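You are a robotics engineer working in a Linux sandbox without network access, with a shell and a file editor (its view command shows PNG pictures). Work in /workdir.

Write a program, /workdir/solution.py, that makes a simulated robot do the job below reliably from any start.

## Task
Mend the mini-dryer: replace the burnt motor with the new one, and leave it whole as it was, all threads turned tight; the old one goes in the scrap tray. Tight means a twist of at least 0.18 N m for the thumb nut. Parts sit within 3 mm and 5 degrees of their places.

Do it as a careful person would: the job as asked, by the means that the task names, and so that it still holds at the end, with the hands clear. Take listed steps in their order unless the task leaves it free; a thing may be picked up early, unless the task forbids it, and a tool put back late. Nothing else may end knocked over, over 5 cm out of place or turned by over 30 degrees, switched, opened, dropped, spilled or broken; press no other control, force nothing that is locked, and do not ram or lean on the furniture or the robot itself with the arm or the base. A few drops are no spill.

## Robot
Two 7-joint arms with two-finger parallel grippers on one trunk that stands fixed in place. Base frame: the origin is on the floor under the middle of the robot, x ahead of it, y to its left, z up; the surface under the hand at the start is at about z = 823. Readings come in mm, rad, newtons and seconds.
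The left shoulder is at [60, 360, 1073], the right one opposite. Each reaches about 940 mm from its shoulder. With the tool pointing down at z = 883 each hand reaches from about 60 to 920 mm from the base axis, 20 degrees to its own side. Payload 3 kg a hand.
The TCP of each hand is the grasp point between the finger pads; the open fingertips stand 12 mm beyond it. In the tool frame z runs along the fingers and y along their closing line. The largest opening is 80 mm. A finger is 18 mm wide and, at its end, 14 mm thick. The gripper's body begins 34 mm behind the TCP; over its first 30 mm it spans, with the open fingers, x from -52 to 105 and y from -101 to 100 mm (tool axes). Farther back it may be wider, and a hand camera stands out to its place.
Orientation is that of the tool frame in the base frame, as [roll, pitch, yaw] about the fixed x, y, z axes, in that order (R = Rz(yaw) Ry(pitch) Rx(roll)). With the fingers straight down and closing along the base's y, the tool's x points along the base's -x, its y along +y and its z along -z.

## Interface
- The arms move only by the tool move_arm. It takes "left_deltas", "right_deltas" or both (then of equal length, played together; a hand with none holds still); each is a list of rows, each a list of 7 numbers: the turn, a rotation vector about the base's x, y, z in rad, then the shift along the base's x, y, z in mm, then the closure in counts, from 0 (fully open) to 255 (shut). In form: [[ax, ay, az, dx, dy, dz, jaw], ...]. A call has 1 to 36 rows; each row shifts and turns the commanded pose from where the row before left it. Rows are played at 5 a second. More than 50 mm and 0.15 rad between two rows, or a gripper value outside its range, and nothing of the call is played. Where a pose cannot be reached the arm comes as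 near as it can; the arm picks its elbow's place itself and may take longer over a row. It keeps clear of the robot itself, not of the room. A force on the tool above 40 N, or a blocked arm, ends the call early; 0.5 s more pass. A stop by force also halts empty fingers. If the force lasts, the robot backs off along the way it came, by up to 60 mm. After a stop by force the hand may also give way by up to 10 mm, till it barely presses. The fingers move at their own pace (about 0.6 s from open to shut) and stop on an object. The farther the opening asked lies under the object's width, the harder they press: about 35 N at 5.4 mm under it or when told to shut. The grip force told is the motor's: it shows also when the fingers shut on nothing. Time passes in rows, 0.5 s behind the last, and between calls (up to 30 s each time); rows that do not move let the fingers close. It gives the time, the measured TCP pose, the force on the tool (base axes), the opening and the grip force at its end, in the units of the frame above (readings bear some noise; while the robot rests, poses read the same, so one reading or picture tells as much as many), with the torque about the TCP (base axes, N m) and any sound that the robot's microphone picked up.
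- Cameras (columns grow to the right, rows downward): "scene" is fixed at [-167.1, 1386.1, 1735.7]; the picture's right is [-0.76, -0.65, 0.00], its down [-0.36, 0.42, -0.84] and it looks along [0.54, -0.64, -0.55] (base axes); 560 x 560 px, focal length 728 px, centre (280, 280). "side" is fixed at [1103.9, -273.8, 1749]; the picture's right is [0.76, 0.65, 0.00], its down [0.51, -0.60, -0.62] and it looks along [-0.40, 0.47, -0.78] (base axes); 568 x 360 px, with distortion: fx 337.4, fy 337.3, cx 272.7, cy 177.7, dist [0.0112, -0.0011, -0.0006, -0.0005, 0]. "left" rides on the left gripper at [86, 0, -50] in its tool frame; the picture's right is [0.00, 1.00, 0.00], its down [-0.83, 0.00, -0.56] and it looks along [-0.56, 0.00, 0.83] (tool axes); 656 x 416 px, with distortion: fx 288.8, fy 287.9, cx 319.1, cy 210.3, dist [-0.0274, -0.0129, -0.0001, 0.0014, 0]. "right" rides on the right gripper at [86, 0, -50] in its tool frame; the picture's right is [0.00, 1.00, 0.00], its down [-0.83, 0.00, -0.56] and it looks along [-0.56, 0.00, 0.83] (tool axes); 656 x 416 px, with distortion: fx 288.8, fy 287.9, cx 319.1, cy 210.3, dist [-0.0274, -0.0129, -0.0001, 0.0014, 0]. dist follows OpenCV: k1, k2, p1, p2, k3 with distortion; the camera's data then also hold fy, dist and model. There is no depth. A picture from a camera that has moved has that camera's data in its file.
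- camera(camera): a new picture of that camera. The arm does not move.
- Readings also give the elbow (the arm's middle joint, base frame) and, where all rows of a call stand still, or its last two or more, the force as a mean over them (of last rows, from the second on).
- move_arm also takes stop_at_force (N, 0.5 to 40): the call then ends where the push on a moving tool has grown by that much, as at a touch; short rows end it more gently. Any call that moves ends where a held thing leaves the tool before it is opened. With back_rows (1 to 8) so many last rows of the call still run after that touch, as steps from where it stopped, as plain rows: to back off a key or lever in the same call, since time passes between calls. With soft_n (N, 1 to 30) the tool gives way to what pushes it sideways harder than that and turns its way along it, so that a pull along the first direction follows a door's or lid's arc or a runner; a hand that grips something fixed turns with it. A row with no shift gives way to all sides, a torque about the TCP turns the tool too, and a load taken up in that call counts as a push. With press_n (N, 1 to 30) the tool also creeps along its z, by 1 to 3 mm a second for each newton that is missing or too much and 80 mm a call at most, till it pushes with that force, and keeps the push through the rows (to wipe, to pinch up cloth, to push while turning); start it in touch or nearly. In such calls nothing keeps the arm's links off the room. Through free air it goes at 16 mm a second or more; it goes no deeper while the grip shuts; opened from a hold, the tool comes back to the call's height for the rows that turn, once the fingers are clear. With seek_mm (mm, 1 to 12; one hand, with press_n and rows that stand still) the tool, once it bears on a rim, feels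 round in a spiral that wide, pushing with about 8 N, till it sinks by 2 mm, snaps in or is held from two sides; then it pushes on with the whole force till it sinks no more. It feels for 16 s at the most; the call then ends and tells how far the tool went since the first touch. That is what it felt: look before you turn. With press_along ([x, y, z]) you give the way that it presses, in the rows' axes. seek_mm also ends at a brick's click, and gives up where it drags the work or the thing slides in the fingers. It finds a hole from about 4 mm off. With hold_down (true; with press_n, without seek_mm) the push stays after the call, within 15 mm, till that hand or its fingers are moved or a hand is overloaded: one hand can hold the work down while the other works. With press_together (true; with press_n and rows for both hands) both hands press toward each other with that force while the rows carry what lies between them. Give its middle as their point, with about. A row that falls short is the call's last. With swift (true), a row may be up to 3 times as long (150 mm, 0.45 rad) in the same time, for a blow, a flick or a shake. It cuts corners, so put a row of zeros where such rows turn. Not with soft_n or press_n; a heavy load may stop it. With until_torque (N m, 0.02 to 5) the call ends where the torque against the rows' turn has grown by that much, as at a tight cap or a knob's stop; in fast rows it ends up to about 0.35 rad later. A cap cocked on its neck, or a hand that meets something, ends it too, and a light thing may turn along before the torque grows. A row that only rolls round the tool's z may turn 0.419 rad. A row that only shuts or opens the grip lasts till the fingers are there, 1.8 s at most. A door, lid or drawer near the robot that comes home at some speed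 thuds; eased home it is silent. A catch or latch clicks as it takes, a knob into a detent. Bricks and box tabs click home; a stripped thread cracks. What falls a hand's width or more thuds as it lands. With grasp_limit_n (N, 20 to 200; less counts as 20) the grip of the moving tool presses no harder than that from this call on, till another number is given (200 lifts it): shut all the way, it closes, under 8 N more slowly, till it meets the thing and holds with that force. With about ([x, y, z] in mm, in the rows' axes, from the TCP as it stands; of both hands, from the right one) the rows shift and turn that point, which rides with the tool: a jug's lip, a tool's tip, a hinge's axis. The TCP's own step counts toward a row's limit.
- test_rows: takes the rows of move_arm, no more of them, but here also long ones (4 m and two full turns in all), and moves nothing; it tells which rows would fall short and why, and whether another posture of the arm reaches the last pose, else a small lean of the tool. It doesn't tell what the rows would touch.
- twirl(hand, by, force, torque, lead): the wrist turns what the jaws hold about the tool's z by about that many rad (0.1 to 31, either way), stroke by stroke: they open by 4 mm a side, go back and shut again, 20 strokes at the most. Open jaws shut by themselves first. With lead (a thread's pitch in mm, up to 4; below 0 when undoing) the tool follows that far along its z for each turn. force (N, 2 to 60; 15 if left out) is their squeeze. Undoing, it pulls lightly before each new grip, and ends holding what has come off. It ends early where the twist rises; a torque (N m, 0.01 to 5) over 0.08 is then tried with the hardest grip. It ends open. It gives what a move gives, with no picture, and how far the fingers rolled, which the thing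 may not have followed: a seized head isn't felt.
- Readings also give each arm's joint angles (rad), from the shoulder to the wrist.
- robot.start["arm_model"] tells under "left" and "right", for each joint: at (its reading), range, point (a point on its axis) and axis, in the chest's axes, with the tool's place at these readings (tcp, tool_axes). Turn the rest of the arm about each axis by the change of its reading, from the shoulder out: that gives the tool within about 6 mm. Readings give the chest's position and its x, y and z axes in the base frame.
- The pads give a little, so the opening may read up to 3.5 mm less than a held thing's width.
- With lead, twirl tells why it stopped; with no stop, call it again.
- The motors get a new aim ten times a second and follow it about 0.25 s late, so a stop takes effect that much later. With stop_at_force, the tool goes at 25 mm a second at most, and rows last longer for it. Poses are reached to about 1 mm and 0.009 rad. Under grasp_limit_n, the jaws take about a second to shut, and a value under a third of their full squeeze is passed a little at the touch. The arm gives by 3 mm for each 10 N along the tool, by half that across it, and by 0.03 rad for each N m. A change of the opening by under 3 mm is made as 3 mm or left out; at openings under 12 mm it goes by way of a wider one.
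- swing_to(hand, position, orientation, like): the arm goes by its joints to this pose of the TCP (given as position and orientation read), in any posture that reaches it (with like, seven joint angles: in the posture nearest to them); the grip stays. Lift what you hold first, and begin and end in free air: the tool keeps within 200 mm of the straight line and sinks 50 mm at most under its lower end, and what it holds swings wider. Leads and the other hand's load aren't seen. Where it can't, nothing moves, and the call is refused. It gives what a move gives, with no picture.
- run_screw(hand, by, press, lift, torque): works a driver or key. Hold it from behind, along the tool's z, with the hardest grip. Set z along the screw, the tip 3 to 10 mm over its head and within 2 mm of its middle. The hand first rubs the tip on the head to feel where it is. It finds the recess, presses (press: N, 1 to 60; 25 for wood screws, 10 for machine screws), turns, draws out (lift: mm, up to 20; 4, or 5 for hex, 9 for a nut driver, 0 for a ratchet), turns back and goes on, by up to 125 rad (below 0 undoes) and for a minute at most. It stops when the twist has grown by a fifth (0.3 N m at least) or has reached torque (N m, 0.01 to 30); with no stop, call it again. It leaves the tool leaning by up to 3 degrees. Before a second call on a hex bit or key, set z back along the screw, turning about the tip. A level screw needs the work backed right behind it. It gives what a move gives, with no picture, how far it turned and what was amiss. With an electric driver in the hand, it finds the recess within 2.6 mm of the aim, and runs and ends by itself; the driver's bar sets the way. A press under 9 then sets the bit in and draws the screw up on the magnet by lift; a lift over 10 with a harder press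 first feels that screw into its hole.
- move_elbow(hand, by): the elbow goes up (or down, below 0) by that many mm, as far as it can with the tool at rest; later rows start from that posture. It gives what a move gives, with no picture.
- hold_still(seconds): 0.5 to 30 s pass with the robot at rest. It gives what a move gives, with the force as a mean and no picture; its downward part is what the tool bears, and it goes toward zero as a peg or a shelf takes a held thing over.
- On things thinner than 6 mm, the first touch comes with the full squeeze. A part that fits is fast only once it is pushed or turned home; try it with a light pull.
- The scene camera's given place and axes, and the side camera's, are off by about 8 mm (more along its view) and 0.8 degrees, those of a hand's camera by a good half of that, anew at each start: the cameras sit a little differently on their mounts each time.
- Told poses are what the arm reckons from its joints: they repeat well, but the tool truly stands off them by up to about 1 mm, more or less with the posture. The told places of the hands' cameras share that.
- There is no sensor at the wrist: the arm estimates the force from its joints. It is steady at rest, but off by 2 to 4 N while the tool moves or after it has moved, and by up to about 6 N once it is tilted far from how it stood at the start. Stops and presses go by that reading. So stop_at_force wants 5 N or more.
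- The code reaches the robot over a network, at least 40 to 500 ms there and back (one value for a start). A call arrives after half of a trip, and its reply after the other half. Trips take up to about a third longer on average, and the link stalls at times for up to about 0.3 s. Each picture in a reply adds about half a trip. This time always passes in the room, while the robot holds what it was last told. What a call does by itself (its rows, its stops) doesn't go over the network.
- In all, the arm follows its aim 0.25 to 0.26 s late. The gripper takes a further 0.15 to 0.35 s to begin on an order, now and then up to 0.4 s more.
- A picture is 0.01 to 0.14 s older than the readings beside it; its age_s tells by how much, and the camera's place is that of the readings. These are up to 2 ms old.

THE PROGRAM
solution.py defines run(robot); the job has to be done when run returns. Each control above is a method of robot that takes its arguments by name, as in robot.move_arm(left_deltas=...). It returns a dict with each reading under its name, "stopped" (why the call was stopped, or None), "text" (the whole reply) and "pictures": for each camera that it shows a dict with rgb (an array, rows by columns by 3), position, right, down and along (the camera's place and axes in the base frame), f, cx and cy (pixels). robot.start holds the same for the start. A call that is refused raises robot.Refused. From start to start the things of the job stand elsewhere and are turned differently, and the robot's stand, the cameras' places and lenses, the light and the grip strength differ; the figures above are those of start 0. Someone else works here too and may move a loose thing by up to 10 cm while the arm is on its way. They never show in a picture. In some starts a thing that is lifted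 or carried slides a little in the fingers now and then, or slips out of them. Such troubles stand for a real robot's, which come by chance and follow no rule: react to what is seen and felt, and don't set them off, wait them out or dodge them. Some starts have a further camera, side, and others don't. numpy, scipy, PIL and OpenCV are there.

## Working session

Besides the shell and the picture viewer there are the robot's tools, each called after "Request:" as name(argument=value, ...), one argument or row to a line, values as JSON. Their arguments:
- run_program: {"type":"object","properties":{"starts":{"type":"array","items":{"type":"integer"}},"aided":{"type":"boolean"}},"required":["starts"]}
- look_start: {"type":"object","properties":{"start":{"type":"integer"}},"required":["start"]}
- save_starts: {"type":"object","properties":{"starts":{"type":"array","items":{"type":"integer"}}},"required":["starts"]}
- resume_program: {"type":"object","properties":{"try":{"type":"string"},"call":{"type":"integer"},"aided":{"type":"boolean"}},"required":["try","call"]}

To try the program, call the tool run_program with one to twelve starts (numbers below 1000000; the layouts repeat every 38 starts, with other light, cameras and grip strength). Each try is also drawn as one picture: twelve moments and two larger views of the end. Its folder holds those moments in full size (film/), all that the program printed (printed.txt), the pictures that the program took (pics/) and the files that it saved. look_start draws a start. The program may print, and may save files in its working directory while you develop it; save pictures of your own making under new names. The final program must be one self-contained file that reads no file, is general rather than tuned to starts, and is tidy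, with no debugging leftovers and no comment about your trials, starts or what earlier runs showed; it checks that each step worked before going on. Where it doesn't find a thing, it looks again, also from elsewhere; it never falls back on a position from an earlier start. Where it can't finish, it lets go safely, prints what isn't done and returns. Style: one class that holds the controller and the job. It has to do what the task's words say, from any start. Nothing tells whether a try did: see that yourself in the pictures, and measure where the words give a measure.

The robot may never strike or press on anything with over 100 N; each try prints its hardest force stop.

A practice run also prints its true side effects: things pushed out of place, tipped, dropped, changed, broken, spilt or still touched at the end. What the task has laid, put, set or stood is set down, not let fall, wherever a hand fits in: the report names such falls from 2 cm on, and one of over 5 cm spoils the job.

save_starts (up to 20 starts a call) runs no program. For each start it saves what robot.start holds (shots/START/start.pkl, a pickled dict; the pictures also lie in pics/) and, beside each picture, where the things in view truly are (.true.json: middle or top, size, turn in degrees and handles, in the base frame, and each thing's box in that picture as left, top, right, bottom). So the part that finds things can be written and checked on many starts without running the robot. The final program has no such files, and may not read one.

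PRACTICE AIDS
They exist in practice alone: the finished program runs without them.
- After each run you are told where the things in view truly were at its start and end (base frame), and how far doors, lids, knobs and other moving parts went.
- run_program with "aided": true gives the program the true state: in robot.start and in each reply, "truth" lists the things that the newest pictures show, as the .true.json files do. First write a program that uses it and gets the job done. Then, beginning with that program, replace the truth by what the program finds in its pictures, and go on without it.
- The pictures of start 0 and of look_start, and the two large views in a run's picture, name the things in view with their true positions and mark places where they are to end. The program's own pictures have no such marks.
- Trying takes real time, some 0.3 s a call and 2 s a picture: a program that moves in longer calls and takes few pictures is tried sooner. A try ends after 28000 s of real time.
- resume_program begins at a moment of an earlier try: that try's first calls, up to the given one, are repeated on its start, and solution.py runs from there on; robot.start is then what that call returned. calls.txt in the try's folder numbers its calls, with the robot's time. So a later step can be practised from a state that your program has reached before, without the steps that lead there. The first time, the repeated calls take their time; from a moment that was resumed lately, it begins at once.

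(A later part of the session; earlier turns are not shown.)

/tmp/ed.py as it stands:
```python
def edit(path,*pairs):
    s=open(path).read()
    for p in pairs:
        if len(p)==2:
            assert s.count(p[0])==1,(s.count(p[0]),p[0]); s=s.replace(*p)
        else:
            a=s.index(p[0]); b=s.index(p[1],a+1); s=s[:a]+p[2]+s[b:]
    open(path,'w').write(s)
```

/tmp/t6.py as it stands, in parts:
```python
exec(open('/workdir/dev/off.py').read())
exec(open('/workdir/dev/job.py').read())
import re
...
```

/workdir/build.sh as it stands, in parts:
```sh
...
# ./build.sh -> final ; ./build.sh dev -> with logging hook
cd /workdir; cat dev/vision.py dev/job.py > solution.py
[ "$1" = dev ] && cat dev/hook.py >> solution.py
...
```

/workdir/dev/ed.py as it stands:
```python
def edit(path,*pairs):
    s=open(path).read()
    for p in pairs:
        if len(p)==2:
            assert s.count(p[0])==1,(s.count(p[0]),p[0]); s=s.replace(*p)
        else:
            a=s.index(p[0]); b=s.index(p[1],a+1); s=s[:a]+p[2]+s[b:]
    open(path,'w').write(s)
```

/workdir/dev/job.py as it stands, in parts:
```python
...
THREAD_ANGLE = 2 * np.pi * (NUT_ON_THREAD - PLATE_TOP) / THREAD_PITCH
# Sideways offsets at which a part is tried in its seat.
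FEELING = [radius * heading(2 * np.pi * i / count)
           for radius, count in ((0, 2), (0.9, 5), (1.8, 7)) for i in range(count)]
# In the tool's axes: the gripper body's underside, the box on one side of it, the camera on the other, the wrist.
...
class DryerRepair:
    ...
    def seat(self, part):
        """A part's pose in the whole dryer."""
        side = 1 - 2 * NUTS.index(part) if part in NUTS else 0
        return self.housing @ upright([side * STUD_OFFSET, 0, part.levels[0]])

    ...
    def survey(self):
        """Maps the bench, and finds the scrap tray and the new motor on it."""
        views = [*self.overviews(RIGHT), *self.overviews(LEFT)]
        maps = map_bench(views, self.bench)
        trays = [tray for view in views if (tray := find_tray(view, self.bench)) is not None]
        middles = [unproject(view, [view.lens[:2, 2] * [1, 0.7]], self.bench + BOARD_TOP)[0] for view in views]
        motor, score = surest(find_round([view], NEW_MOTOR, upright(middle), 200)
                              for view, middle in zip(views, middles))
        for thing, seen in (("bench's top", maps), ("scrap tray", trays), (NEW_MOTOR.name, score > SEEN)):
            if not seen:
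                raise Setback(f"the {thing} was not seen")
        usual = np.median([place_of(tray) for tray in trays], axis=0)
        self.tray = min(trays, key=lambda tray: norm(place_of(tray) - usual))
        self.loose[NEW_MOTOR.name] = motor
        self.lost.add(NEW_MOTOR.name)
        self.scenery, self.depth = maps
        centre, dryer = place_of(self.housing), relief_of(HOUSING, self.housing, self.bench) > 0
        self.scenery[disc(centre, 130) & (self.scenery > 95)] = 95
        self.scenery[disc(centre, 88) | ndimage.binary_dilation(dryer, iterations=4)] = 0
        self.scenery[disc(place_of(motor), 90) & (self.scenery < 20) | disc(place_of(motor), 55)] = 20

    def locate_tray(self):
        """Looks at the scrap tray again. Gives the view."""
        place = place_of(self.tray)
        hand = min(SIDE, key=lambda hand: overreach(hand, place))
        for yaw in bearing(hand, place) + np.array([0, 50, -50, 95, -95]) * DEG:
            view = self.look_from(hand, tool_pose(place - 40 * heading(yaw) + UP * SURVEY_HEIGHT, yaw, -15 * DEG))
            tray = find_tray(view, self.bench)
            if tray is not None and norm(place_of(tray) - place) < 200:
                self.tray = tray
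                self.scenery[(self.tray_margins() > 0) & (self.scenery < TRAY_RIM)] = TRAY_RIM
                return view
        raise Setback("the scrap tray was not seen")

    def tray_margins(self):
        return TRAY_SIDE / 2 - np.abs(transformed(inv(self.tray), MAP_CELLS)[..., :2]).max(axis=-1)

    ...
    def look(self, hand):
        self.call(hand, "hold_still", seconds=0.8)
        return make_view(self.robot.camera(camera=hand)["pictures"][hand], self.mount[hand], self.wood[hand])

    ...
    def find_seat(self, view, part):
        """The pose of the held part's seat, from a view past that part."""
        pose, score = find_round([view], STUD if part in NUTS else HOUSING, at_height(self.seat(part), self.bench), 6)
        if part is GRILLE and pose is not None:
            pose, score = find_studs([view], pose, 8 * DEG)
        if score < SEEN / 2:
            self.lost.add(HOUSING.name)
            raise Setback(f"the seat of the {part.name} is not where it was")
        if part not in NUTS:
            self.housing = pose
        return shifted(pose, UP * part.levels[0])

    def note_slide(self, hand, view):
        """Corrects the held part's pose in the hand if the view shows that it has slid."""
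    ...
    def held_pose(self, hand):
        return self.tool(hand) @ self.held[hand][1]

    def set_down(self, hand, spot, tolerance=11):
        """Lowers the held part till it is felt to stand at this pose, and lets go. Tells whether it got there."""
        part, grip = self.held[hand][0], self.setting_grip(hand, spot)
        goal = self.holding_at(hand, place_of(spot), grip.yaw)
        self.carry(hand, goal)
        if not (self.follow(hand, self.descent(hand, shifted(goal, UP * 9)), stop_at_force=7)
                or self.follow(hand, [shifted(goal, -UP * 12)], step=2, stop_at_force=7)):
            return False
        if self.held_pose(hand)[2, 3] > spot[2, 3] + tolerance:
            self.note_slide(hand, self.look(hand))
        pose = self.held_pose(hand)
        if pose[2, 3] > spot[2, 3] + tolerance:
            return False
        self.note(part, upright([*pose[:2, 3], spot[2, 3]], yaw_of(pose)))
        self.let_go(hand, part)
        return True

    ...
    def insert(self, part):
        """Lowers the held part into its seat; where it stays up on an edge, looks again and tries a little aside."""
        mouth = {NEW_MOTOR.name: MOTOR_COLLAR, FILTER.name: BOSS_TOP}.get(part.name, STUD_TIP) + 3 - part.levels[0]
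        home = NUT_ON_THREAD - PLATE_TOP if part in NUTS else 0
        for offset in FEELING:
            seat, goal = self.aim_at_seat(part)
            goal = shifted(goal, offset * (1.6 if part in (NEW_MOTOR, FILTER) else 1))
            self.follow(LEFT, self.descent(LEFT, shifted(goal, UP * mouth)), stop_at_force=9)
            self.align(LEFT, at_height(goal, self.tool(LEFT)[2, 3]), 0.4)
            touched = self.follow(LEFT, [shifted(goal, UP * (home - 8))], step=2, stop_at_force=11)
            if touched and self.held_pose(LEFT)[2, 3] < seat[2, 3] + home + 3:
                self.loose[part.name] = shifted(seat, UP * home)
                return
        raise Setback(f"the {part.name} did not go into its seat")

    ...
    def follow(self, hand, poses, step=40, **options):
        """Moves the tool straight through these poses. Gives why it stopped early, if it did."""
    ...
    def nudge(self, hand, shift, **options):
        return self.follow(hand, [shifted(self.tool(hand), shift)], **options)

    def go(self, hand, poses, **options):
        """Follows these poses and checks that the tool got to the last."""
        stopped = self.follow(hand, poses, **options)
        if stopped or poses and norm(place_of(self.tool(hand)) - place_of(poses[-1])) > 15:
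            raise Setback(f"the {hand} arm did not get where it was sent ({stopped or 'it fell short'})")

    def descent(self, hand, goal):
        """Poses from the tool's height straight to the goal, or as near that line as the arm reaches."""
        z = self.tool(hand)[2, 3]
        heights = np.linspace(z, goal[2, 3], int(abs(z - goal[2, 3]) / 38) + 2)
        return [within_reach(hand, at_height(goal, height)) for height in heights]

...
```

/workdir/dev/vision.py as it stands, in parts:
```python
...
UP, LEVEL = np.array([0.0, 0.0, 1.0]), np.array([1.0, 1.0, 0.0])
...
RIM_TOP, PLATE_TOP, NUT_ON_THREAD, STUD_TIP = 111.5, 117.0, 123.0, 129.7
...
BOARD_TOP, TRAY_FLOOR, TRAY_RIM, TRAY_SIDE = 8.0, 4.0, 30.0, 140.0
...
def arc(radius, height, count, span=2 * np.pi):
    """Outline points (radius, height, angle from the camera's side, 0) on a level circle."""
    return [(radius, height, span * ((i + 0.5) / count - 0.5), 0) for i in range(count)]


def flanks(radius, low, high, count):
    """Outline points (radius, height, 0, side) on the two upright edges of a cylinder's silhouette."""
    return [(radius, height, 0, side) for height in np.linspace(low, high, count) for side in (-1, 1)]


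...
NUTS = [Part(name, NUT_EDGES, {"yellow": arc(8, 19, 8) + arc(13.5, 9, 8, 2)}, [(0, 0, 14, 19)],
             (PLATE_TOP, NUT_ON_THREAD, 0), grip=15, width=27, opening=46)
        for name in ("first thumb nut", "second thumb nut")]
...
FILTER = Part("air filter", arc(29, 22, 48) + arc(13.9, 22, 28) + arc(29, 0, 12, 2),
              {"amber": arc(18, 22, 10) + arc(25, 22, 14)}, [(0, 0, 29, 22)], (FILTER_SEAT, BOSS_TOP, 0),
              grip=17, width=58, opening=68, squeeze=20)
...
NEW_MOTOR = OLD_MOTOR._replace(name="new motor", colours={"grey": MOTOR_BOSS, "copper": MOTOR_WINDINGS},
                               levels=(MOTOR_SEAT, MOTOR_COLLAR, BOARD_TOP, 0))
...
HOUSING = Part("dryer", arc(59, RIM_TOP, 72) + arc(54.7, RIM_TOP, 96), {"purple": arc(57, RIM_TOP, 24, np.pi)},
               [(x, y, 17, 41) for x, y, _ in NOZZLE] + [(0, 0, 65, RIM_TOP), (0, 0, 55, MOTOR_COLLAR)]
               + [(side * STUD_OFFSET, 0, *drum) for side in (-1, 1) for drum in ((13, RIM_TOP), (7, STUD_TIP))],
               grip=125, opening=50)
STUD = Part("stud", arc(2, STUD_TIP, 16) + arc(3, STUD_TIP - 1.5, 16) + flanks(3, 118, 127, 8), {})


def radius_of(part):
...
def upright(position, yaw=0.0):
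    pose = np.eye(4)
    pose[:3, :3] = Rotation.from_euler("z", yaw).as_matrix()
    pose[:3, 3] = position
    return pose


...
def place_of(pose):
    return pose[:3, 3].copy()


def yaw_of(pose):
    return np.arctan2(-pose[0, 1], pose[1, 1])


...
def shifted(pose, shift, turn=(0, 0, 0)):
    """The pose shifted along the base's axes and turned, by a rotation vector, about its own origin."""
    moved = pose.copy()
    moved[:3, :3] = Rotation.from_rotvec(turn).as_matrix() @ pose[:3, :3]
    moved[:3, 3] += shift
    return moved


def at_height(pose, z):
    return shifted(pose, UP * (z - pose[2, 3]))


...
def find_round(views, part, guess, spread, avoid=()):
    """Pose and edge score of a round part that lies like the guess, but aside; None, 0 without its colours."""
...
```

```bash
cd /workdir && python3 - <<'E'
exec(open('/workdir/dev/ed.py').read())
edit('dev/vision.py',
('''flanks(3, 118, 127, 8), {})
''','''flanks(3, 118, 127, 8), {})
STUD_IN_GRILLE = STUD._replace(edges=STUD.edges + arc(3, PLATE_TOP, 12, 2.6))
'''))
edit('dev/job.py',
('''        pose, score = find_round([view], STUD if part in NUTS else HOUSING, at_height(self.seat(part), self.bench), 6)
''','''        target = STUD_IN_GRILLE if part in NUTS else HOUSING
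        pose, score = find_round([view], target, at_height(self.seat(part), self.bench), 6)
'''),
('''# Sideways offsets at which a part is tried in its seat.''','''# Sideways offsets, in the tool's axes, at which a part is tried in its seat.'''),
('((0, 2), (0.9, 5), (1.8, 7))','((0, 2), (0.8, 2), (1.0, 5), (1.8, 6))'),
('''            goal = shifted(goal, offset * (1.6 if part in (NEW_MOTOR, FILTER) else 1))
''','''            goal = goal @ upright(offset * (1.6 if part in (NEW_MOTOR, FILTER) else 1))
'''),
('''        if not (self.follow(hand, self.descent(hand, shifted(goal, UP * 9)), stop_at_force=7)
                or self.follow(hand, [shifted(goal, -UP * 12)], step=2, stop_at_force=7)):
            return False
        if self.held_pose(hand)[2, 3] > spot[2, 3] + tolerance:
            self.note_slide(hand, self.look(hand))
''','''        for force in (7, 8, 10):
            if not (self.follow(hand, self.descent(hand, shifted(goal, UP * 9)), stop_at_force=force)
                    or self.follow(hand, [shifted(goal, -UP * 12)], step=2, stop_at_force=force)):
                return False
            if self.held_pose(hand)[2, 3] < spot[2, 3] + 3:
                break
            self.nudge(hand, UP * 4)
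        else:
            self.note_slide(hand, self.look(hand))
'''),
('''        self.tray = min(trays, key=lambda tray: norm(place_of(tray) - usual))
''',''),
('''        self.scenery, self.depth = maps
''','''        self.scenery, self.depth = maps
        self.note_tray(min(trays, key=lambda tray: norm(place_of(tray) - usual)))
'''),
('''                self.tray = tray
                self.scenery[(self.tray_margins() > 0) & (self.scenery < TRAY_RIM)] = TRAY_RIM
''','''                self.note_tray(tray)
'''),
('''    def tray_margins(self):
''','''    def note_tray(self, tray):
        self.tray = tray
        self.scenery[(self.tray_margins() > -8) & (self.scenery < TRAY_RIM)] = TRAY_RIM

    def tray_margins(self):
'''))
E
grep -n "def set_down" -A24 dev/job.py; cat dev/t6.py
```

```text
690:    def set_down(self, hand, spot, tolerance=11):
691-        """Lowers the held part till it is felt to stand at this pose, and lets go. Tells whether it got there."""
692-        part, grip = self.held[hand][0], self.setting_grip(hand, spot)
693-        goal = self.holding_at(hand, place_of(spot), grip.yaw)
694-        self.carry(hand, goal)
695-        for force in (7, 8, 10):
696-            if not (self.follow(hand, self.descent(hand, shifted(goal, UP * 9)), stop_at_force=force)
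697-                    or self.follow(hand, [shifted(goal, -UP * 12)], step=2, stop_at_force=force)):
698-                return False
699-            if self.held_pose(hand)[2, 3] < spot[2, 3] + 3:
700-                break
701-            self.nudge(hand, UP * 4)
702-        else:
703-            self.note_slide(hand, self.look(hand))
704-        pose = self.held_pose(hand)
705-        if pose[2, 3] > spot[2, 3] + tolerance:
706-            return False
707-        self.note(part, upright([*pose[:2, 3], spot[2, 3]], yaw_of(pose)))
708-        self.let_go(hand, part)
709-        return True
710-
711-    def lay_aside(self, hand):
712-        part, to_tool = self.held[hand][0], inv(self.held[hand][1])
713-        if part.name not in self.spots or self.setting_grip(hand, self.spots[part.name]).rating < 0:
714-            self.plan_spot(part, [Hold(hand, lean_of(to_tool), yaw_of(to_tool))])
exec(open('/workdir/dev/off.py').read())
exec(open('/workdir/dev/job.py').read())
import re
def mk(s,r=None):
    r=r or f'runs/014_start{s}'; L=open(r+'/log.txt').read()
    n=int(re.search(r'(\d+) \d+s == (bring_dryer_near|survey)',L).group(1)); J=jobstate(r,n)
    job=DryerRepair.__new__(DryerRepair); job.__dict__.update(bench=J['bench'],loose={},spots={},held={},lost=set(),home=None)
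    g=tr(s%38,'intake grille'); job.housing=upright([*J['housing'][:2,3],J['bench']],(g['yaw']+180)*DEG)
    cs=[c for c in [int(l.split()[0]) for l in open(f'{r}/calls.txt') if 'camera' in l] if c>n][:12]
    V=[cview(r,c,J)[0] for c in cs]; job.overviews=lambda h: V[:6] if h==RIGHT else V[6:]
    job.survey(); return job
def draw(job):
    job.map_obstacles(HOUSING._replace(name='x')); im=cv2.applyColorMap(np.clip(job.relief*1.5,0,255).astype(np.uint8),cv2.COLORMAP_JET); im[(job.relief==0)&(job.depth>0)]=255
    for y in(360,-360): im[np.abs(norm(MAP_CELLS[...,:2]-[60,y],axis=-1)-790)<2.5]=0
    for p in PARTS:
        if p.name in job.spots: im[relief_of(p,job.spots[p.name],job.bench)>0]=(200,0,200) if p is not OLD_MOTOR else 0
    return cv2.resize(im[60:175,65:345],None,fx=1.6,fy=1.6,interpolation=cv2.INTER_NEAREST)
if __name__=='__main__':
  ims=[]
  for s in(2,8,10,12,13,15,22,23,30,31,35,0):
    job=mk(s); t=time.time()
    def mv(p): job.housing=upright(p,yaw_of(job.housing))
    job.move_dryer=mv; job.survey=lambda:None; job.bring_dryer_near(); sc=job.scrapping(); job.lay_out()
    o=[]
    for p in PARTS:
        job.map_obstacles(p); o.append(f"{job.best_grip(LEFT,p,job.where(p),[0.]).rating:.0f}/"+(f"{job.best_grip(LEFT,p,job.spots[p.name],[0.]).rating:.0f}" if p.name in job.spots else '-'))
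    print(s,None if job.home is None else place_of(job.housing)-job.home,round(sc[0]),sc[1].hand,o,round(time.time()-t)); ims.append(draw(job))
  sheet(ims,3)
```

```bash
cd /workdir && python3 - <<'E'
exec(open('/workdir/dev/ed.py').read())
edit('dev/job.py',
('''                break
            self.nudge(hand, UP * 4)
''','''                break
'''),
('''        """Lowers the held part till it is felt to stand at this pose, and lets go. Tells whether it got there."""
''','''        """Lowers the held part till it is felt to stand at this pose, and lets go. Tells whether it got there.

        A touch that comes too early is tried again a little harder, since the force readings are noisy.
        """
'''))
edit('dev/t6.py',("    cs=[c for","    job.home=job.housing\n    cs=[c for"),("job.housing=upright(p,yaw_of(job.housing))","job.housing=p"),("None if job.home is None else place_of(job.housing)-job.home","place_of(job.housing)-place_of(job.home)"))
E
python3 dev/t6.py
```

```text
2 [0. 0. 0.] 26 right ['26/26', '26/26', '24/11', '26/26', '26/-', '25/-'] 3
8 [ 0. 24.  0.] -228 right ['26/26', '26/16', '26/26', '26/26', '26/26', '26/-'] 6
10 [-64.  88.   0.] 26 right ['26/25', '26/26', '25/26', '26/26', '26/-', '26/-'] 3
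12 [-48.  80.   0.] -249 left ['26/26', '26/24', '26/24', '26/25', '26/26', '26/-'] 7
13 [0. 0. 0.] 26 left ['26/26', '26/26', '26/26', '26/26', '26/-', '25/-'] 3
15 [0. 0. 0.] -9 left ['26/26', '26/24', '26/25', '26/24', '26/26', '17/-'] 7
22 [-40.  16.   0.] -2 right ['26/25', '26/26', '25/17', '26/26', '26/26', '26/-'] 8
23 [-40.  36.   0.] -36 left ['26/26', '26/24', '26/26', '26/26', '26/11', '26/-'] 7
30 [0. 0. 0.] -461 left ['26/20', '26/15', '26/25', '26/25', '26/18', '25/-'] 11
31 [-44.  36.   0.] -307 right ['26/25', '26/12', '26/12', '25/25', '25/25', '26/-'] 8
35 [0. 0. 0.] -3 left ['26/26', '26/26', '26/25', '26/26', '26/25', '25/-'] 7
0 [0. 0. 0.] 13 left ['26/25', '26/26', '25/26', '26/25', '26/-', '26/-'] 3
```

```bash
cd /workdir && cat build.sh && ./build.sh && wc -l solution.py && awk 'length>120' solution.py | head && python -c "import ast;ast.parse(open('solution.py').read())"
```

```text
#!/bin/bash
# ./build.sh -> final ; ./build.sh dev -> with logging hook
cd /workdir; cat dev/vision.py dev/job.py > solution.py
[ "$1" = dev ] && cat dev/hook.py >> solution.py
python3 -c "import solution" && wc -l solution.py
1471 solution.py
1471 solution.py
```

```bash
cd /workdir && sed -n 1,520p solution.py
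```

```text
"""Replace the burnt motor of the mini-dryer.

The left hand undoes the two thumb nuts, lays them, the grille and the air filter on free bench, lifts the
burnt motor out and builds the dryer up again round the new one. The right hand takes the burnt motor on
to the scrap tray where the left one cannot reach it. Everything is found with the hand cameras, which are
first calibrated on the dots of the grille.

Lengths are in mm, angles in rad. A pose is a 4 x 4 matrix in the base frame; that of a part has its origin
in the middle of the part's foot and z along its axis.
"""
from collections import namedtuple
from functools import cache, partial
from itertools import product

import cv2
import numpy as np
from numpy.linalg import inv, norm
from scipy import ndimage, optimize, spatial, stats
from scipy.spatial.transform import Rotation

DEG = np.pi / 180
UP, LEVEL = np.array([0.0, 0.0, 1.0]), np.array([1.0, 1.0, 0.0])

# The dryer, the spare part's board and the scrap tray. Heights count from the bench.
MOTOR_SEAT, MOTOR_COLLAR, FILTER_SEAT, BOSS_TOP, GRILLE_SEAT = 35.0, 47.0, 85.0, 107.0, 105.0
RIM_TOP, PLATE_TOP, NUT_ON_THREAD, STUD_TIP = 111.5, 117.0, 123.0, 129.7
STUD_OFFSET, THREAD_PITCH = 74.0, 1.0
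NOZZLE = np.array([[reach * np.cos(16 * DEG), reach * np.sin(16 * DEG), 25] for reach in range(70, 141, 10)])
BOARD_TOP, TRAY_FLOOR, TRAY_RIM, TRAY_SIDE = 8.0, 4.0, 30.0, 140.0
DOT_RINGS = ((23.0, 14), (33.0, 20), (43.0, 26), (52.0, 32))
DOT_HEIGHT = PLATE_TOP - GRILLE_SEAT
DOTS = np.array([[radius * np.cos(angle), radius * np.sin(angle), DOT_HEIGHT]
                 for radius, count in DOT_RINGS for angle in np.arange(count) * 2 * np.pi / count])


def arc(radius, height, count, span=2 * np.pi):
    """Outline points (radius, height, angle from the camera's side, 0) on a level circle."""
    return [(radius, height, span * ((i + 0.5) / count - 0.5), 0) for i in range(count)]


def flanks(radius, low, high, count):
    """Outline points (radius, height, 0, side) on the two upright edges of a cylinder's silhouette."""
    return [(radius, height, 0, side) for height in np.linspace(low, high, count) for side in (-1, 1)]


# edges and colours: what a picture shows of it. solid: upright drums (x, y, radius, top); later ones cut into
# earlier ones. levels: the heights its foot may stand at, its seat first. grip: the TCP's height over its foot.
# width, opening, squeeze: the jaws on it, before it, and their most force.
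Part = namedtuple("Part", "name edges colours solid levels grip width opening squeeze",
                  defaults=((), (0,), 0, 0, 0, 200))
NUT_EDGES = arc(12.3, 19.1, 36) + arc(13.6, 3.8, 24, 2.4) + flanks(13.6, 6, 16, 5)
MOTOR_EDGES = (arc(13, 70, 24) + arc(11.2, 72, 12) + arc(26.3, 47.7, 28, 4.6) + arc(24.3, 50, 10, 3)
               + arc(13, 50, 8, 2.4) + arc(25.6, 0, 16, 2.4) + flanks(13, 54, 66, 3) + flanks(26.3, 5, 44, 9))
MOTOR_BOSS, MOTOR_WINDINGS = arc(6, 67, 6), arc(19.5, 48, 12, 4) + arc(26, 38, 6, 1.6)
NUTS = [Part(name, NUT_EDGES, {"yellow": arc(8, 19, 8) + arc(13.5, 9, 8, 2)}, [(0, 0, 14, 19)],
             (PLATE_TOP, NUT_ON_THREAD, 0), grip=15, width=27, opening=46)
        for name in ("first thumb nut", "second thumb nut")]
GRILLE = Part("intake grille", arc(59, 12, 64), {"grey": arc(20, 12, 6) + arc(38, 12, 10) + arc(54, 12, 14)},
              [(0, 0, 59, 12), (STUD_OFFSET, 0, 12, 12), (-STUD_OFFSET, 0, 12, 12), (0, 0, 15, 37)],
              (GRILLE_SEAT, 0), grip=28, width=30, opening=50)
FILTER = Part("air filter", arc(29, 22, 48) + arc(13.9, 22, 28) + arc(29, 0, 12, 2),
              {"amber": arc(18, 22, 10) + arc(25, 22, 14)}, [(0, 0, 29, 22)], (FILTER_SEAT, BOSS_TOP, 0),
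              grip=17, width=58, opening=68, squeeze=20)
OLD_MOTOR = Part("burnt motor", MOTOR_EDGES, {"grey": MOTOR_BOSS, "dark": MOTOR_WINDINGS},
                 [(0, 0, 27, 50), (0, 0, 13, 72)], (MOTOR_SEAT, MOTOR_COLLAR, TRAY_FLOOR, 0),
                 grip=65, width=26, opening=48)
NEW_MOTOR = OLD_MOTOR._replace(name="new motor", colours={"grey": MOTOR_BOSS, "copper": MOTOR_WINDINGS},
                               levels=(MOTOR_SEAT, MOTOR_COLLAR, BOARD_TOP, 0))
MOTOR_BODY_GRIP = {"grip": 42, "width": 53, "opening": 74}  # for a motor that lies on its side
PARTS = (*NUTS, GRILLE, FILTER, OLD_MOTOR, NEW_MOTOR)
HOUSING = Part("dryer", arc(59, RIM_TOP, 72) + arc(54.7, RIM_TOP, 96), {"purple": arc(57, RIM_TOP, 24, np.pi)},
               [(x, y, 17, 41) for x, y, _ in NOZZLE] + [(0, 0, 65, RIM_TOP), (0, 0, 55, MOTOR_COLLAR)]
               + [(side * STUD_OFFSET, 0, *drum) for side in (-1, 1) for drum in ((13, RIM_TOP), (7, STUD_TIP))],
               grip=125, opening=50)
STUD = Part("stud", arc(2, STUD_TIP, 16) + arc(3, STUD_TIP - 1.5, 16) + flanks(3, 118, 127, 8), {})
STUD_IN_GRILLE = STUD._replace(edges=STUD.edges + arc(3, PLATE_TOP, 12, 2.6))


def radius_of(part):
    return max(radius for _, _, radius, _ in part.solid)


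def height_of(part):
    return max(top for _, _, _, top in part.solid)


def underside(part, feet, axes):
    """The z of the lowest point of a round part with its foot and axis so."""
    rise, spread = axes[..., 2], norm(axes[..., :2], axis=-1)
    lows = [np.minimum(top * rise, 0) - radius * spread for _, _, radius, top in part.solid]
    return feet[..., 2] + np.min(lows, axis=0)


# ------------------------------------------------------------------------------------------------ poses

def upright(position, yaw=0.0):
    pose = np.eye(4)
    pose[:3, :3] = Rotation.from_euler("z", yaw).as_matrix()
    pose[:3, 3] = position
    return pose


def tool_pose(position, yaw, lean=0.0):
    """Fingers down, the camera looking toward yaw; lean tips the fingers that way too."""
    pose = upright(position)
    pose[:3, :3] = Rotation.from_euler("yz", [np.pi - lean, yaw]).as_matrix()
    return pose


def place_of(pose):
    return pose[:3, 3].copy()


def yaw_of(pose):
    return np.arctan2(-pose[0, 1], pose[1, 1])


def tilt_of(pose):
    return np.arccos(np.clip(pose[2, 2], -1, 1))


def lean_of(pose):
    return np.arcsin(pose[:3, 2] @ heading(yaw_of(pose)))


def heading(yaw):
    return np.array([np.cos(yaw), np.sin(yaw), 0.0])


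def wrapped(angle, period=2 * np.pi):
    return (angle + period / 2) % period - period / 2


def shifted(pose, shift, turn=(0, 0, 0)):
    """The pose shifted along the base's axes and turned, by a rotation vector, about its own origin."""
    moved = pose.copy()
    moved[:3, :3] = Rotation.from_rotvec(turn).as_matrix() @ pose[:3, :3]
    moved[:3, 3] += shift
    return moved


def at_height(pose, z):
    return shifted(pose, UP * (z - pose[2, 3]))


def transformed(pose, points):
    return np.asarray(points, float) @ pose[:3, :3].T + pose[:3, 3]


def square_grid(half, step):
    """Level offsets (n, n, 3) round a middle."""
    line = np.arange(-round(half / step), round(half / step) + 1) * float(step)
    return np.stack(np.meshgrid(line, line, [0.0], indexing="ij"), -1)[:, :, 0]


# --------------------------------------------------------------------------------------------- pictures

View = namedtuple("View", "pose lens distortion light edges colours")


def tones(rgb):
    """Log red over green, log green over blue and log brightness: the first two ignore exposure and shade."""
    red, green, blue = np.moveaxis(np.log(np.asarray(rgb, np.float32) + 4), -1, 0)
    return np.stack([red - green, green - blue, (red + green + blue) / 3], -1)


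def wood_tone(rgb):
    """The commonest brown of a picture of the bench. All colours are judged against it."""
    pixels = tones(cv2.blur(rgb, (5, 5)))[::4, ::4].reshape(-1, 3)
    pixels = pixels[(pixels[:, 0] > 0.13) & (pixels[:, 0] < 0.7) & (pixels[:, 1] > 0.36)]
    tone = np.median(pixels, axis=0)
    for _ in range(6):
        tone = pixels[norm(pixels[:, :2] - tone[:2], axis=1) < 0.12].mean(axis=0)
    return tone


def remounted(pose, mount):
    """A camera's told pose corrected by its mount error: a shift and a rotation vector in its own axes."""
    return pose @ shifted(np.eye(4), mount[:3], mount[3:])


def make_view(picture, mount, wood):
    rgb = np.ascontiguousarray(picture["rgb"], np.float32)
    pose = upright(picture["position"])
    pose[:3, :3] = np.transpose([picture["right"], picture["down"], picture["along"]])
    lens = np.array([[picture["f"], 0, picture["cx"]], [0, picture.get("fy", picture["f"]), picture["cy"]], [0, 0, 1]])
    features = tones(rgb + 8) * np.float32([1.2, 1.0, 1.5])
    across, down = (ndimage.gaussian_filter(features, (0.9, 0.9, 0), order=o) for o in ((0, 1, 0), (1, 0, 0)))
    edges = np.stack([(across * across).sum(2), (across * down).sum(2), (down * down).sum(2)], -1)
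    red, yellow, light = np.moveaxis(tones(cv2.GaussianBlur(rgb, (0, 0), 0.9)) - wood, -1, 0)
    grey = (np.abs(red + 0.28) < 0.16) & (np.abs(yellow + 0.48) < 0.18)
    colours = {
        "wood": (np.abs(red - 0.02) < 0.11) & (np.abs(yellow - 0.03) < 0.2) & (light > -1.0),
        "yellow": (yellow - 2 * red > 0.45) & (red < -0.04) & (red > -0.42),
        "amber": (np.abs(red - 0.02) < 0.13) & (yellow + 0.3 * light > 0.17),
        "purple": (np.abs(red - 0.15) < 0.33) & (yellow < -0.72),
        "red": (red > 0.25) & (np.abs(yellow + 0.5) < 0.2),
        "grey": grey,
        "dark": (red < -0.04) & (np.abs(yellow + 0.45) < 0.22) & (light < 0.1),
        "copper": ndimage.maximum_filter((red > 0.02) & (yellow > -0.35), 9) & ndimage.maximum_filter(red < -0.12, 9),
    }
    return View(remounted(pose, mount), lens, np.array(picture.get("dist", np.zeros(5)), float),
                features[..., 2] / 1.5, edges, colours)


def project(view, points):
    """Pixels of base-frame points; far outside the picture for those that the lens cannot see."""
    local = (np.asarray(points, float) - view.pose[:3, 3]) @ view.pose[:3, :3]
    depth = np.maximum(local[..., 2], 1e-3)
    x, y = local[..., 0] / depth, local[..., 1] / depth
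    k1, k2, p1, p2, k3 = view.distortion
    square = x * x + y * y
    gain = 1 + square * (k1 + square * (k2 + square * k3))
    bent = np.stack([x * gain + 2 * p1 * x * y + p2 * (square + 2 * x * x),
                     y * gain + 2 * p2 * x * y + p1 * (square + 2 * y * y)], -1)
    return np.where((square < 2.6)[..., None], bent * np.diag(view.lens)[:2] + view.lens[:2, 2], -100.0)


def unproject(view, pixels, z):
    """Where the rays of these pixels meet the level z."""
    flat = cv2.undistortPoints(np.array(pixels, float).reshape(-1, 1, 2), view.lens, view.distortion)[:, 0]
    rays = np.c_[flat, np.ones(len(flat))] @ view.pose[:3, :3].T
    return place_of(view.pose) + rays * ((z - view.pose[2, 3]) / rays[:, 2:])


def sample(image, pixels):
    """The image's values at any array of pixels, zero outside it."""
    flat = pixels.reshape(-1, 2).astype(np.float32)
    padded = np.resize(flat, (len(flat) // 256 + 1, 256, 2))
    values = cv2.remap(np.asarray(image, np.float32), padded, None, cv2.INTER_LINEAR)
    return values.reshape(-1, *image.shape[2:])[:len(flat)].reshape(pixels.shape[:-1] + image.shape[2:])


# ------------------------------------------------------------------------------------------ round parts

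SEEN, COLOURED = 0.25, 0.4  # the edge score and the colour score from which a part counts as seen


def surest(sightings):
    return max(sightings, key=lambda sighting: sighting[1], default=(None, 0.0))


def far_from(places, others):
    return np.all(norm(places[:, None] - np.reshape(others, (-1, 3)), axis=-1) > 22, axis=1)


def outline(view, model, places, axes):
    """Points and tangents (places, points, 3) of a round part's model as this camera faces it."""
    radius, height, angle, side = np.transpose(model)[..., None]
    axes = np.broadcast_to(axes, places.shape)[:, None]
    aside = np.cross(axes, place_of(view.pose) - places[:, None])
    distance = norm(aside, axis=-1, keepdims=True) + 1e-6
    aside, toward = aside / distance, np.cross(aside / distance, axes)
    angle = angle + side * np.arccos(np.minimum(radius / distance, 1))
    cos, sin = np.cos(angle), np.sin(angle)
    points = places[:, None] + height * axes + radius * (cos * toward + sin * aside)
    return points, np.where(side != 0, axes, cos * aside - sin * toward)


def edge_score(views, part, places, axes=UP):
    """For each place, how well the pictures' edges run along the part's outline: 0 by chance, 1 at best."""
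    total = 0
    for view in views:
        points, tangents = outline(view, part.edges, places, axes)
        pixels = project(view, points)
        along = project(view, points + 0.1 * tangents) - pixels
        u, v = np.moveaxis(along / (norm(along, axis=-1, keepdims=True) + 1e-9), -1, 0)
        uu, uv, vv = np.moveaxis(sample(view.edges, pixels), -1, 0)
        lengthwise = np.abs(uu * u * u + 2 * uv * u * v + vv * v * v)
        crosswise = np.abs(uu + vv - lengthwise)
        total = total + ((np.sqrt(crosswise) - np.sqrt(lengthwise)) / (np.sqrt(uu + vv) + 0.1)).mean(axis=1)
    return total / len(views)


def colour_score(views, part, places, axes=UP):
    """For each place, the share of its points that show the right colour, of the colour that fares worst."""
    shares = [np.mean([sample(view.colours[colour], project(view, outline(view, model, places, axes)[0])).mean(axis=1)
                       for view in views], axis=0) for colour, model in part.colours.items()]
    return np.min(shares + [np.ones(len(places))], axis=0)


def climb(score, count, step):
    """The offsets near zero at which the score is highest, and that score."""
    simplex = np.r_[np.zeros((1, count)), np.eye(count) * step]
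    best = optimize.minimize(lambda offsets: -score(offsets), simplex[0], method="Nelder-Mead",
                             options={"initial_simplex": simplex, "xatol": 0.02, "fatol": 1e-4})
    return best.x, -best.fun


def find_round(views, part, guess, spread, avoid=()):
    """Pose and edge score of a round part that lies like the guess, but aside; None, 0 without its colours."""
    step, axis = 1.5 if spread > 20 else 0.6, guess[:3, 2]
    places = place_of(guess) + square_grid(spread, step).reshape(-1, 3)
    places = places[far_from(places, avoid)]
    colour = colour_score(views, part, places, axis)
    likely = np.argsort(-colour)[:6000]
    likely = likely[colour[likely] > COLOURED]
    if not len(likely):
        return None, 0.0
    start = places[likely[np.argmax(edge_score(views, part, places[likely], axis) + 0.1 * colour[likely])]]
    shift, score = climb(lambda xy: edge_score(views, part, (start + [*xy, 0])[None], axis)[0], 2, step / 2)
    place = start + [*shift, 0]
    return (shifted(guess, place - place_of(guess)), score) if far_from(place[None], avoid)[0] else (None, 0.0)


def find_tumbled(views, part, ground, avoid=()):
    """Pose and edge score of a round part that lies any way over this ground; None, 0 without its colours.

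    A swarm of guesses (middle, axis) climbs the score at random, and its worse half is dropped again and again.
    """
    def feet(swarm):
        return swarm[:, :3] - swarm[:, 3:] * height_of(part) / 2, swarm[:, 3:]

    def scattered(swarm, reach):
        swarm = swarm + rng.normal(size=swarm.shape) * reach * np.repeat([1, 1.5 / radius_of(part)], 3)
        return np.c_[swarm[:, :3], swarm[:, 3:] / norm(swarm[:, 3:], axis=1, keepdims=True)]

    def merit(swarm):
        sunk = (bench - 1 - underside(part, *feet(swarm))).clip(0)
        return edge_score(views, part, *feet(swarm)) + 0.3 * colour_score(views, part, *feet(swarm)) - 0.03 * sunk

    rng, bench = np.random.default_rng(0), ground[0, 2]
    swarm = scattered(rng.choice(np.c_[ground, 0 * ground], 150000), 2)
    swarm[:, 2] += bench + STUD_TIP * rng.uniform(-1, 1, len(swarm)).clip(0) - underside(part, *feet(swarm))
    swarm = swarm[far_from(feet(swarm)[0], avoid)]
    colours = np.concatenate([colour_score(views, part, *feet(some)) for some in np.array_split(swarm, 20)])
    swarm = swarm[np.argsort(-colours)[:6000]]
    merits = merit(swarm)
    for stage in range(7):
        for _ in range(round(4 * 1.7 ** stage)):
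            trials = scattered(swarm, 5 * 0.7 ** stage * rng.uniform(0.1, 1, (len(swarm), 1)))
            gains = merit(trials)
            swarm, merits = np.where((gains > merits)[:, None], trials, swarm), np.maximum(gains, merits)
        better = np.argsort(-merits)[:len(swarm) // 2]
        swarm, merits = swarm[better], merits[better]
    foot, axis = feet(swarm[:1])
    if colour_score(views, part, foot, axis)[0] < COLOURED or not far_from(foot, avoid)[0]:
        return None, 0.0
    tip = Rotation.align_vectors(axis, [UP])[0].as_rotvec()
    return shifted(upright(foot[0]), 0, tip), edge_score(views, part, foot, axis)[0]


def find_held(view, part, tool, in_hand):
    """A held round part's pose in the tool's frame, allowing for a slide down the pads, and its edge score."""
    def slid(down, degrees):
        return shifted(np.eye(4), down * UP, [0, degrees * DEG, 0]) @ in_hand

    def score(slide):
        pose = tool @ slid(*slide)
        return edge_score([view], part, place_of(pose)[None], pose[:3, 2])[0] - 0.02 * min(abs(slide[1]), 3)

    start = np.array(max(product(np.arange(-3, 14, 0.5), range(-14, 15, 2)), key=score))
    change, best = climb(lambda offsets: score(start + offsets), 2, 0.3)
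    return slid(*(start + change)), best


def find_studs(views, housing, spread):
    """The housing's pose, turned by up to spread and refined to fit rim and studs, and the studs' edge score."""
    def studs(centre, yaws):
        arms = STUD_OFFSET * np.array([heading(yaw) for yaw in yaws])
        return (edge_score(views, STUD, centre + arms) + edge_score(views, STUD, centre - arms)) / 2

    def whole(offsets):
        centre = place_of(housing) + [*offsets[:2], 0]
        return studs(centre, [yaw + offsets[2] / STUD_OFFSET])[0] + edge_score(views, HOUSING, centre[None])[0]

    turns = yaw_of(housing) + np.arange(-spread, spread, 0.25 * DEG)
    yaw = turns[np.argmax(studs(place_of(housing), turns))]
    best, _ = climb(whole, 3, 0.3)
    pose = upright(place_of(housing) + [*best[:2], 0], yaw + best[2] / STUD_OFFSET)
    return pose, studs(place_of(pose), [yaw_of(pose)])[0]


def nozzle_first(views, housing):
    """The housing's pose, turned end for end if the views show its nozzle on the other side."""
    def shown(pose):
        pixels = [project(view, transformed(pose, NOZZLE[3:])) for view in views]
        return np.mean([sample(view.colours["grey"], seen) - sample(view.colours["wood"], seen)
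                        for view, seen in zip(views, pixels)])

    return max(housing, shifted(housing, 0, np.pi * UP), key=shown)


# ----------------------------------------------------------------------------------------------- grille

def bright_spots(view, pose, half):
    """Dot-sized bright spots in the plane of the plate of a grille at this pose, in that grille's x and y."""
    step = 0.5
    grid = square_grid(half, step) + UP * DOT_HEIGHT
    plate = sample(view.light, project(view, transformed(pose, grid)))
    spots = ndimage.gaussian_filter(plate, 1.5 / step) - ndimage.gaussian_filter(plate, 3 / step)
    peaks = (spots == ndimage.maximum_filter(spots, 11)) & (spots > 0.035) & (ndimage.minimum_filter(plate, 25) > 0)
    i, j = np.array(np.nonzero(peaks[1:-1, 1:-1])) + 1

    def vertex(before, after):
        return 0.5 * (before - after) / (before + after - 2 * spots[i, j] - 1e-9)

    fine = np.c_[vertex(spots[i - 1, j], spots[i + 1, j]), vertex(spots[i, j - 1], spots[i, j + 1])]
    return grid[i, j, :2] + step * fine


def match_dots(view, guess, spread, scales=(1.0,)):
    """The grille's dots that the view shows near the guessed pose, as (model points, pixels), or None."""
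    spots = bright_spots(view, guess, spread + 62)
    if len(spots) < 14:
        return None
    tree = spatial.cKDTree(spots)
    centres = square_grid(spread, 1.5)[..., :2].reshape(-1, 2)
    radii = spatial.distance.cdist(centres, spots)
    profile = np.arange(0, 60, 0.25)
    votes = np.r_[sum(np.exp(-(profile - radius) ** 2 / 3) for radius, _ in DOT_RINGS) - 0.3, 0]
    turned = (DOTS[:, 0] + 1j * DOTS[:, 1]) * np.exp(1j * np.arange(-90, 90) * DEG)[:, None]
    best_fit, expected = 0, None
    for scale in scales:
        ring_votes = votes[np.minimum(radii * (4 / scale), len(profile)).astype(int)].sum(axis=1)
        for centre in centres[np.argsort(-ring_votes)[:6]]:
            trials = centre + scale * np.stack([turned.real, turned.imag], -1)
            fit = np.exp(-tree.query(trials)[0] ** 2 / 4).sum(axis=1)
            if fit.max() > best_fit:
                best_fit, expected = fit.max(), trials[fit.argmax()]
    if expected is None:
        return None
    for tolerance in (2.5, 1.5, 0.7):
        distance, nearest = tree.query(expected)
        matched = distance < tolerance
        mapping = cv2.findHomography(DOTS[matched, :2], spots[nearest[matched]])[0] if matched.sum() >= 14 else None
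        if mapping is None:
            return None
        expected = cv2.perspectiveTransform(DOTS[None, :, :2], mapping)[0]
    seen = np.c_[spots[nearest[matched]], DOTS[matched, 2]]
    return DOTS[matched], project(view, transformed(guess, seen))


def find_grille(view, guess, spread, scales=(1.0,)):
    """The grille's pose from its dots, turned by less than a quarter turn from the guess, or None."""
    dots = match_dots(view, guess, spread, scales)
    if dots is None:
        return None

    def misses(change):
        pose = shifted(guess, change[:3], change[3:])
        return (project(view, transformed(pose, dots[0])) - dots[1]).ravel()

    level = optimize.least_squares(lambda q: misses(np.r_[q[:3], 0, 0, q[3]]), np.zeros(4), x_scale="jac").x
    level = np.r_[level[:3], 0, 0, level[3]]
    free = optimize.least_squares(misses, level, x_scale="jac").x
    change = free if norm(free[3:5]) > 1.2 * DEG else level
    return shifted(guess, change[:3], change[3:]) if np.median(np.abs(misses(change))) < 0.5 else None


def fit_mount(sightings, grille):
    """A camera's mount error and the level grille's pose, from (view, dots) taken from several sides."""
    mount_spread = np.array([5.0] * 3 + [0.5 * DEG] * 3)
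    arm_spread = np.array([0.3] * 3 + [0.001] * 3)

    def misses(values):
        pose = shifted(grille, values[6:9], UP * values[9])
        parts = [values[:6] / mount_spread]
        for (view, (points, pixels)), arm_error in zip(sightings, values[10:].reshape(-1, 6)):
            true_view = view._replace(pose=remounted(view.pose, values[:6] + arm_error))
            parts += [(project(true_view, transformed(pose, points)) - pixels).ravel() / 0.3, arm_error / arm_spread]
        return np.concatenate(parts)

    best = optimize.least_squares(misses, np.zeros(10 + 6 * len(sightings)), loss="soft_l1", x_scale="jac").x
    return best[:6], shifted(grille, best[6:9], UP * best[9])


def nut_pairs(view, bench):
    """Rough grille poses: midway between two yellow blobs that lie like the dryer's nuts."""
    _, _, sizes, centres = cv2.connectedComponentsWithStats(view.colours["yellow"].astype(np.uint8))
    blobs = centres[1:][sizes[1:, cv2.CC_STAT_AREA] > 60]
    nuts = unproject(view, blobs, bench + PLATE_TOP + 10) if len(blobs) else []
    return [at_height(upright((a + b) / 2, np.arctan2(*(a - b)[1::-1])), bench + GRILLE_SEAT)
            for i, a in enumerate(nuts) for b in nuts[:i] if abs(norm(a - b) - 2 * STUD_OFFSET) < 20]


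# --------------------------------------------------------------------------------------- bench and tray

MAP_STEP = 4.0
MAP_CELLS = np.stack(np.meshgrid(np.arange(300, 1150, MAP_STEP), np.arange(-700, 900, MAP_STEP), [0.0],
                                 indexing="ij"), -1)[:, :, 0]
MAP_LEVELS = np.array([0.0, 20, 32, 50, 70, 95, 125, 165, 270])


def seen_as(view, colours, z):
    """The map's cells at the level z behind which the view shows one of these colours, the fingers aside."""
    mask = np.any([view.colours[colour] for colour in colours], axis=0)
    return sample(mask[:int(0.75 * len(mask))], project(view, MAP_CELLS + UP * z)) > 0.5


def blobs_on_map(mask):
    """The cells (n, 2) of each patch of a map, the largest first."""
    labels, _ = ndimage.label(mask)
    sizes = np.bincount(labels.ravel())[1:]
    return [MAP_CELLS[labels == label + 1, :2] for label in np.argsort(-sizes)[:4]]


def purple_things(view, bench):
    """Places on the bench where something purple of about the dryer's size stands."""
    patches = blobs_on_map(ndimage.binary_opening(seen_as(view, ["purple"], bench + 80)))
    return [np.r_[cells.mean(axis=0), bench] for cells in patches if len(cells) * MAP_STEP ** 2 > 600]


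def find_tray(view, bench):
    """The pose of the floor of the red, square scrap tray, or None."""
    for cells in blobs_on_map(ndimage.binary_opening(seen_as(view, ["red"], bench + TRAY_RIM / 2), np.ones((2, 2)))):
        centre, sides, angle = cv2.minAreaRect(cells.astype(np.float32))
        if np.abs(np.array(sides) - TRAY_SIDE - 10).max() < 22 and len(cells) * MAP_STEP ** 2 > TRAY_SIDE ** 2 / 2:
            return upright([*centre, bench + TRAY_FLOOR], angle * DEG)
    return None


def map_bench(views, bench):
    """For each cell, how high things may stand on it and how far it lies behind the bench's front edge; or None.

    A level is clear where some camera saw bare bench through it. The edge is taken only from cameras that stood
    behind it, since the bench's front has the colour of its top.
    """
    def cleared(colours, level):
        seen = np.any([seen_as(view, colours, bench + level) for view in views], axis=0)
```

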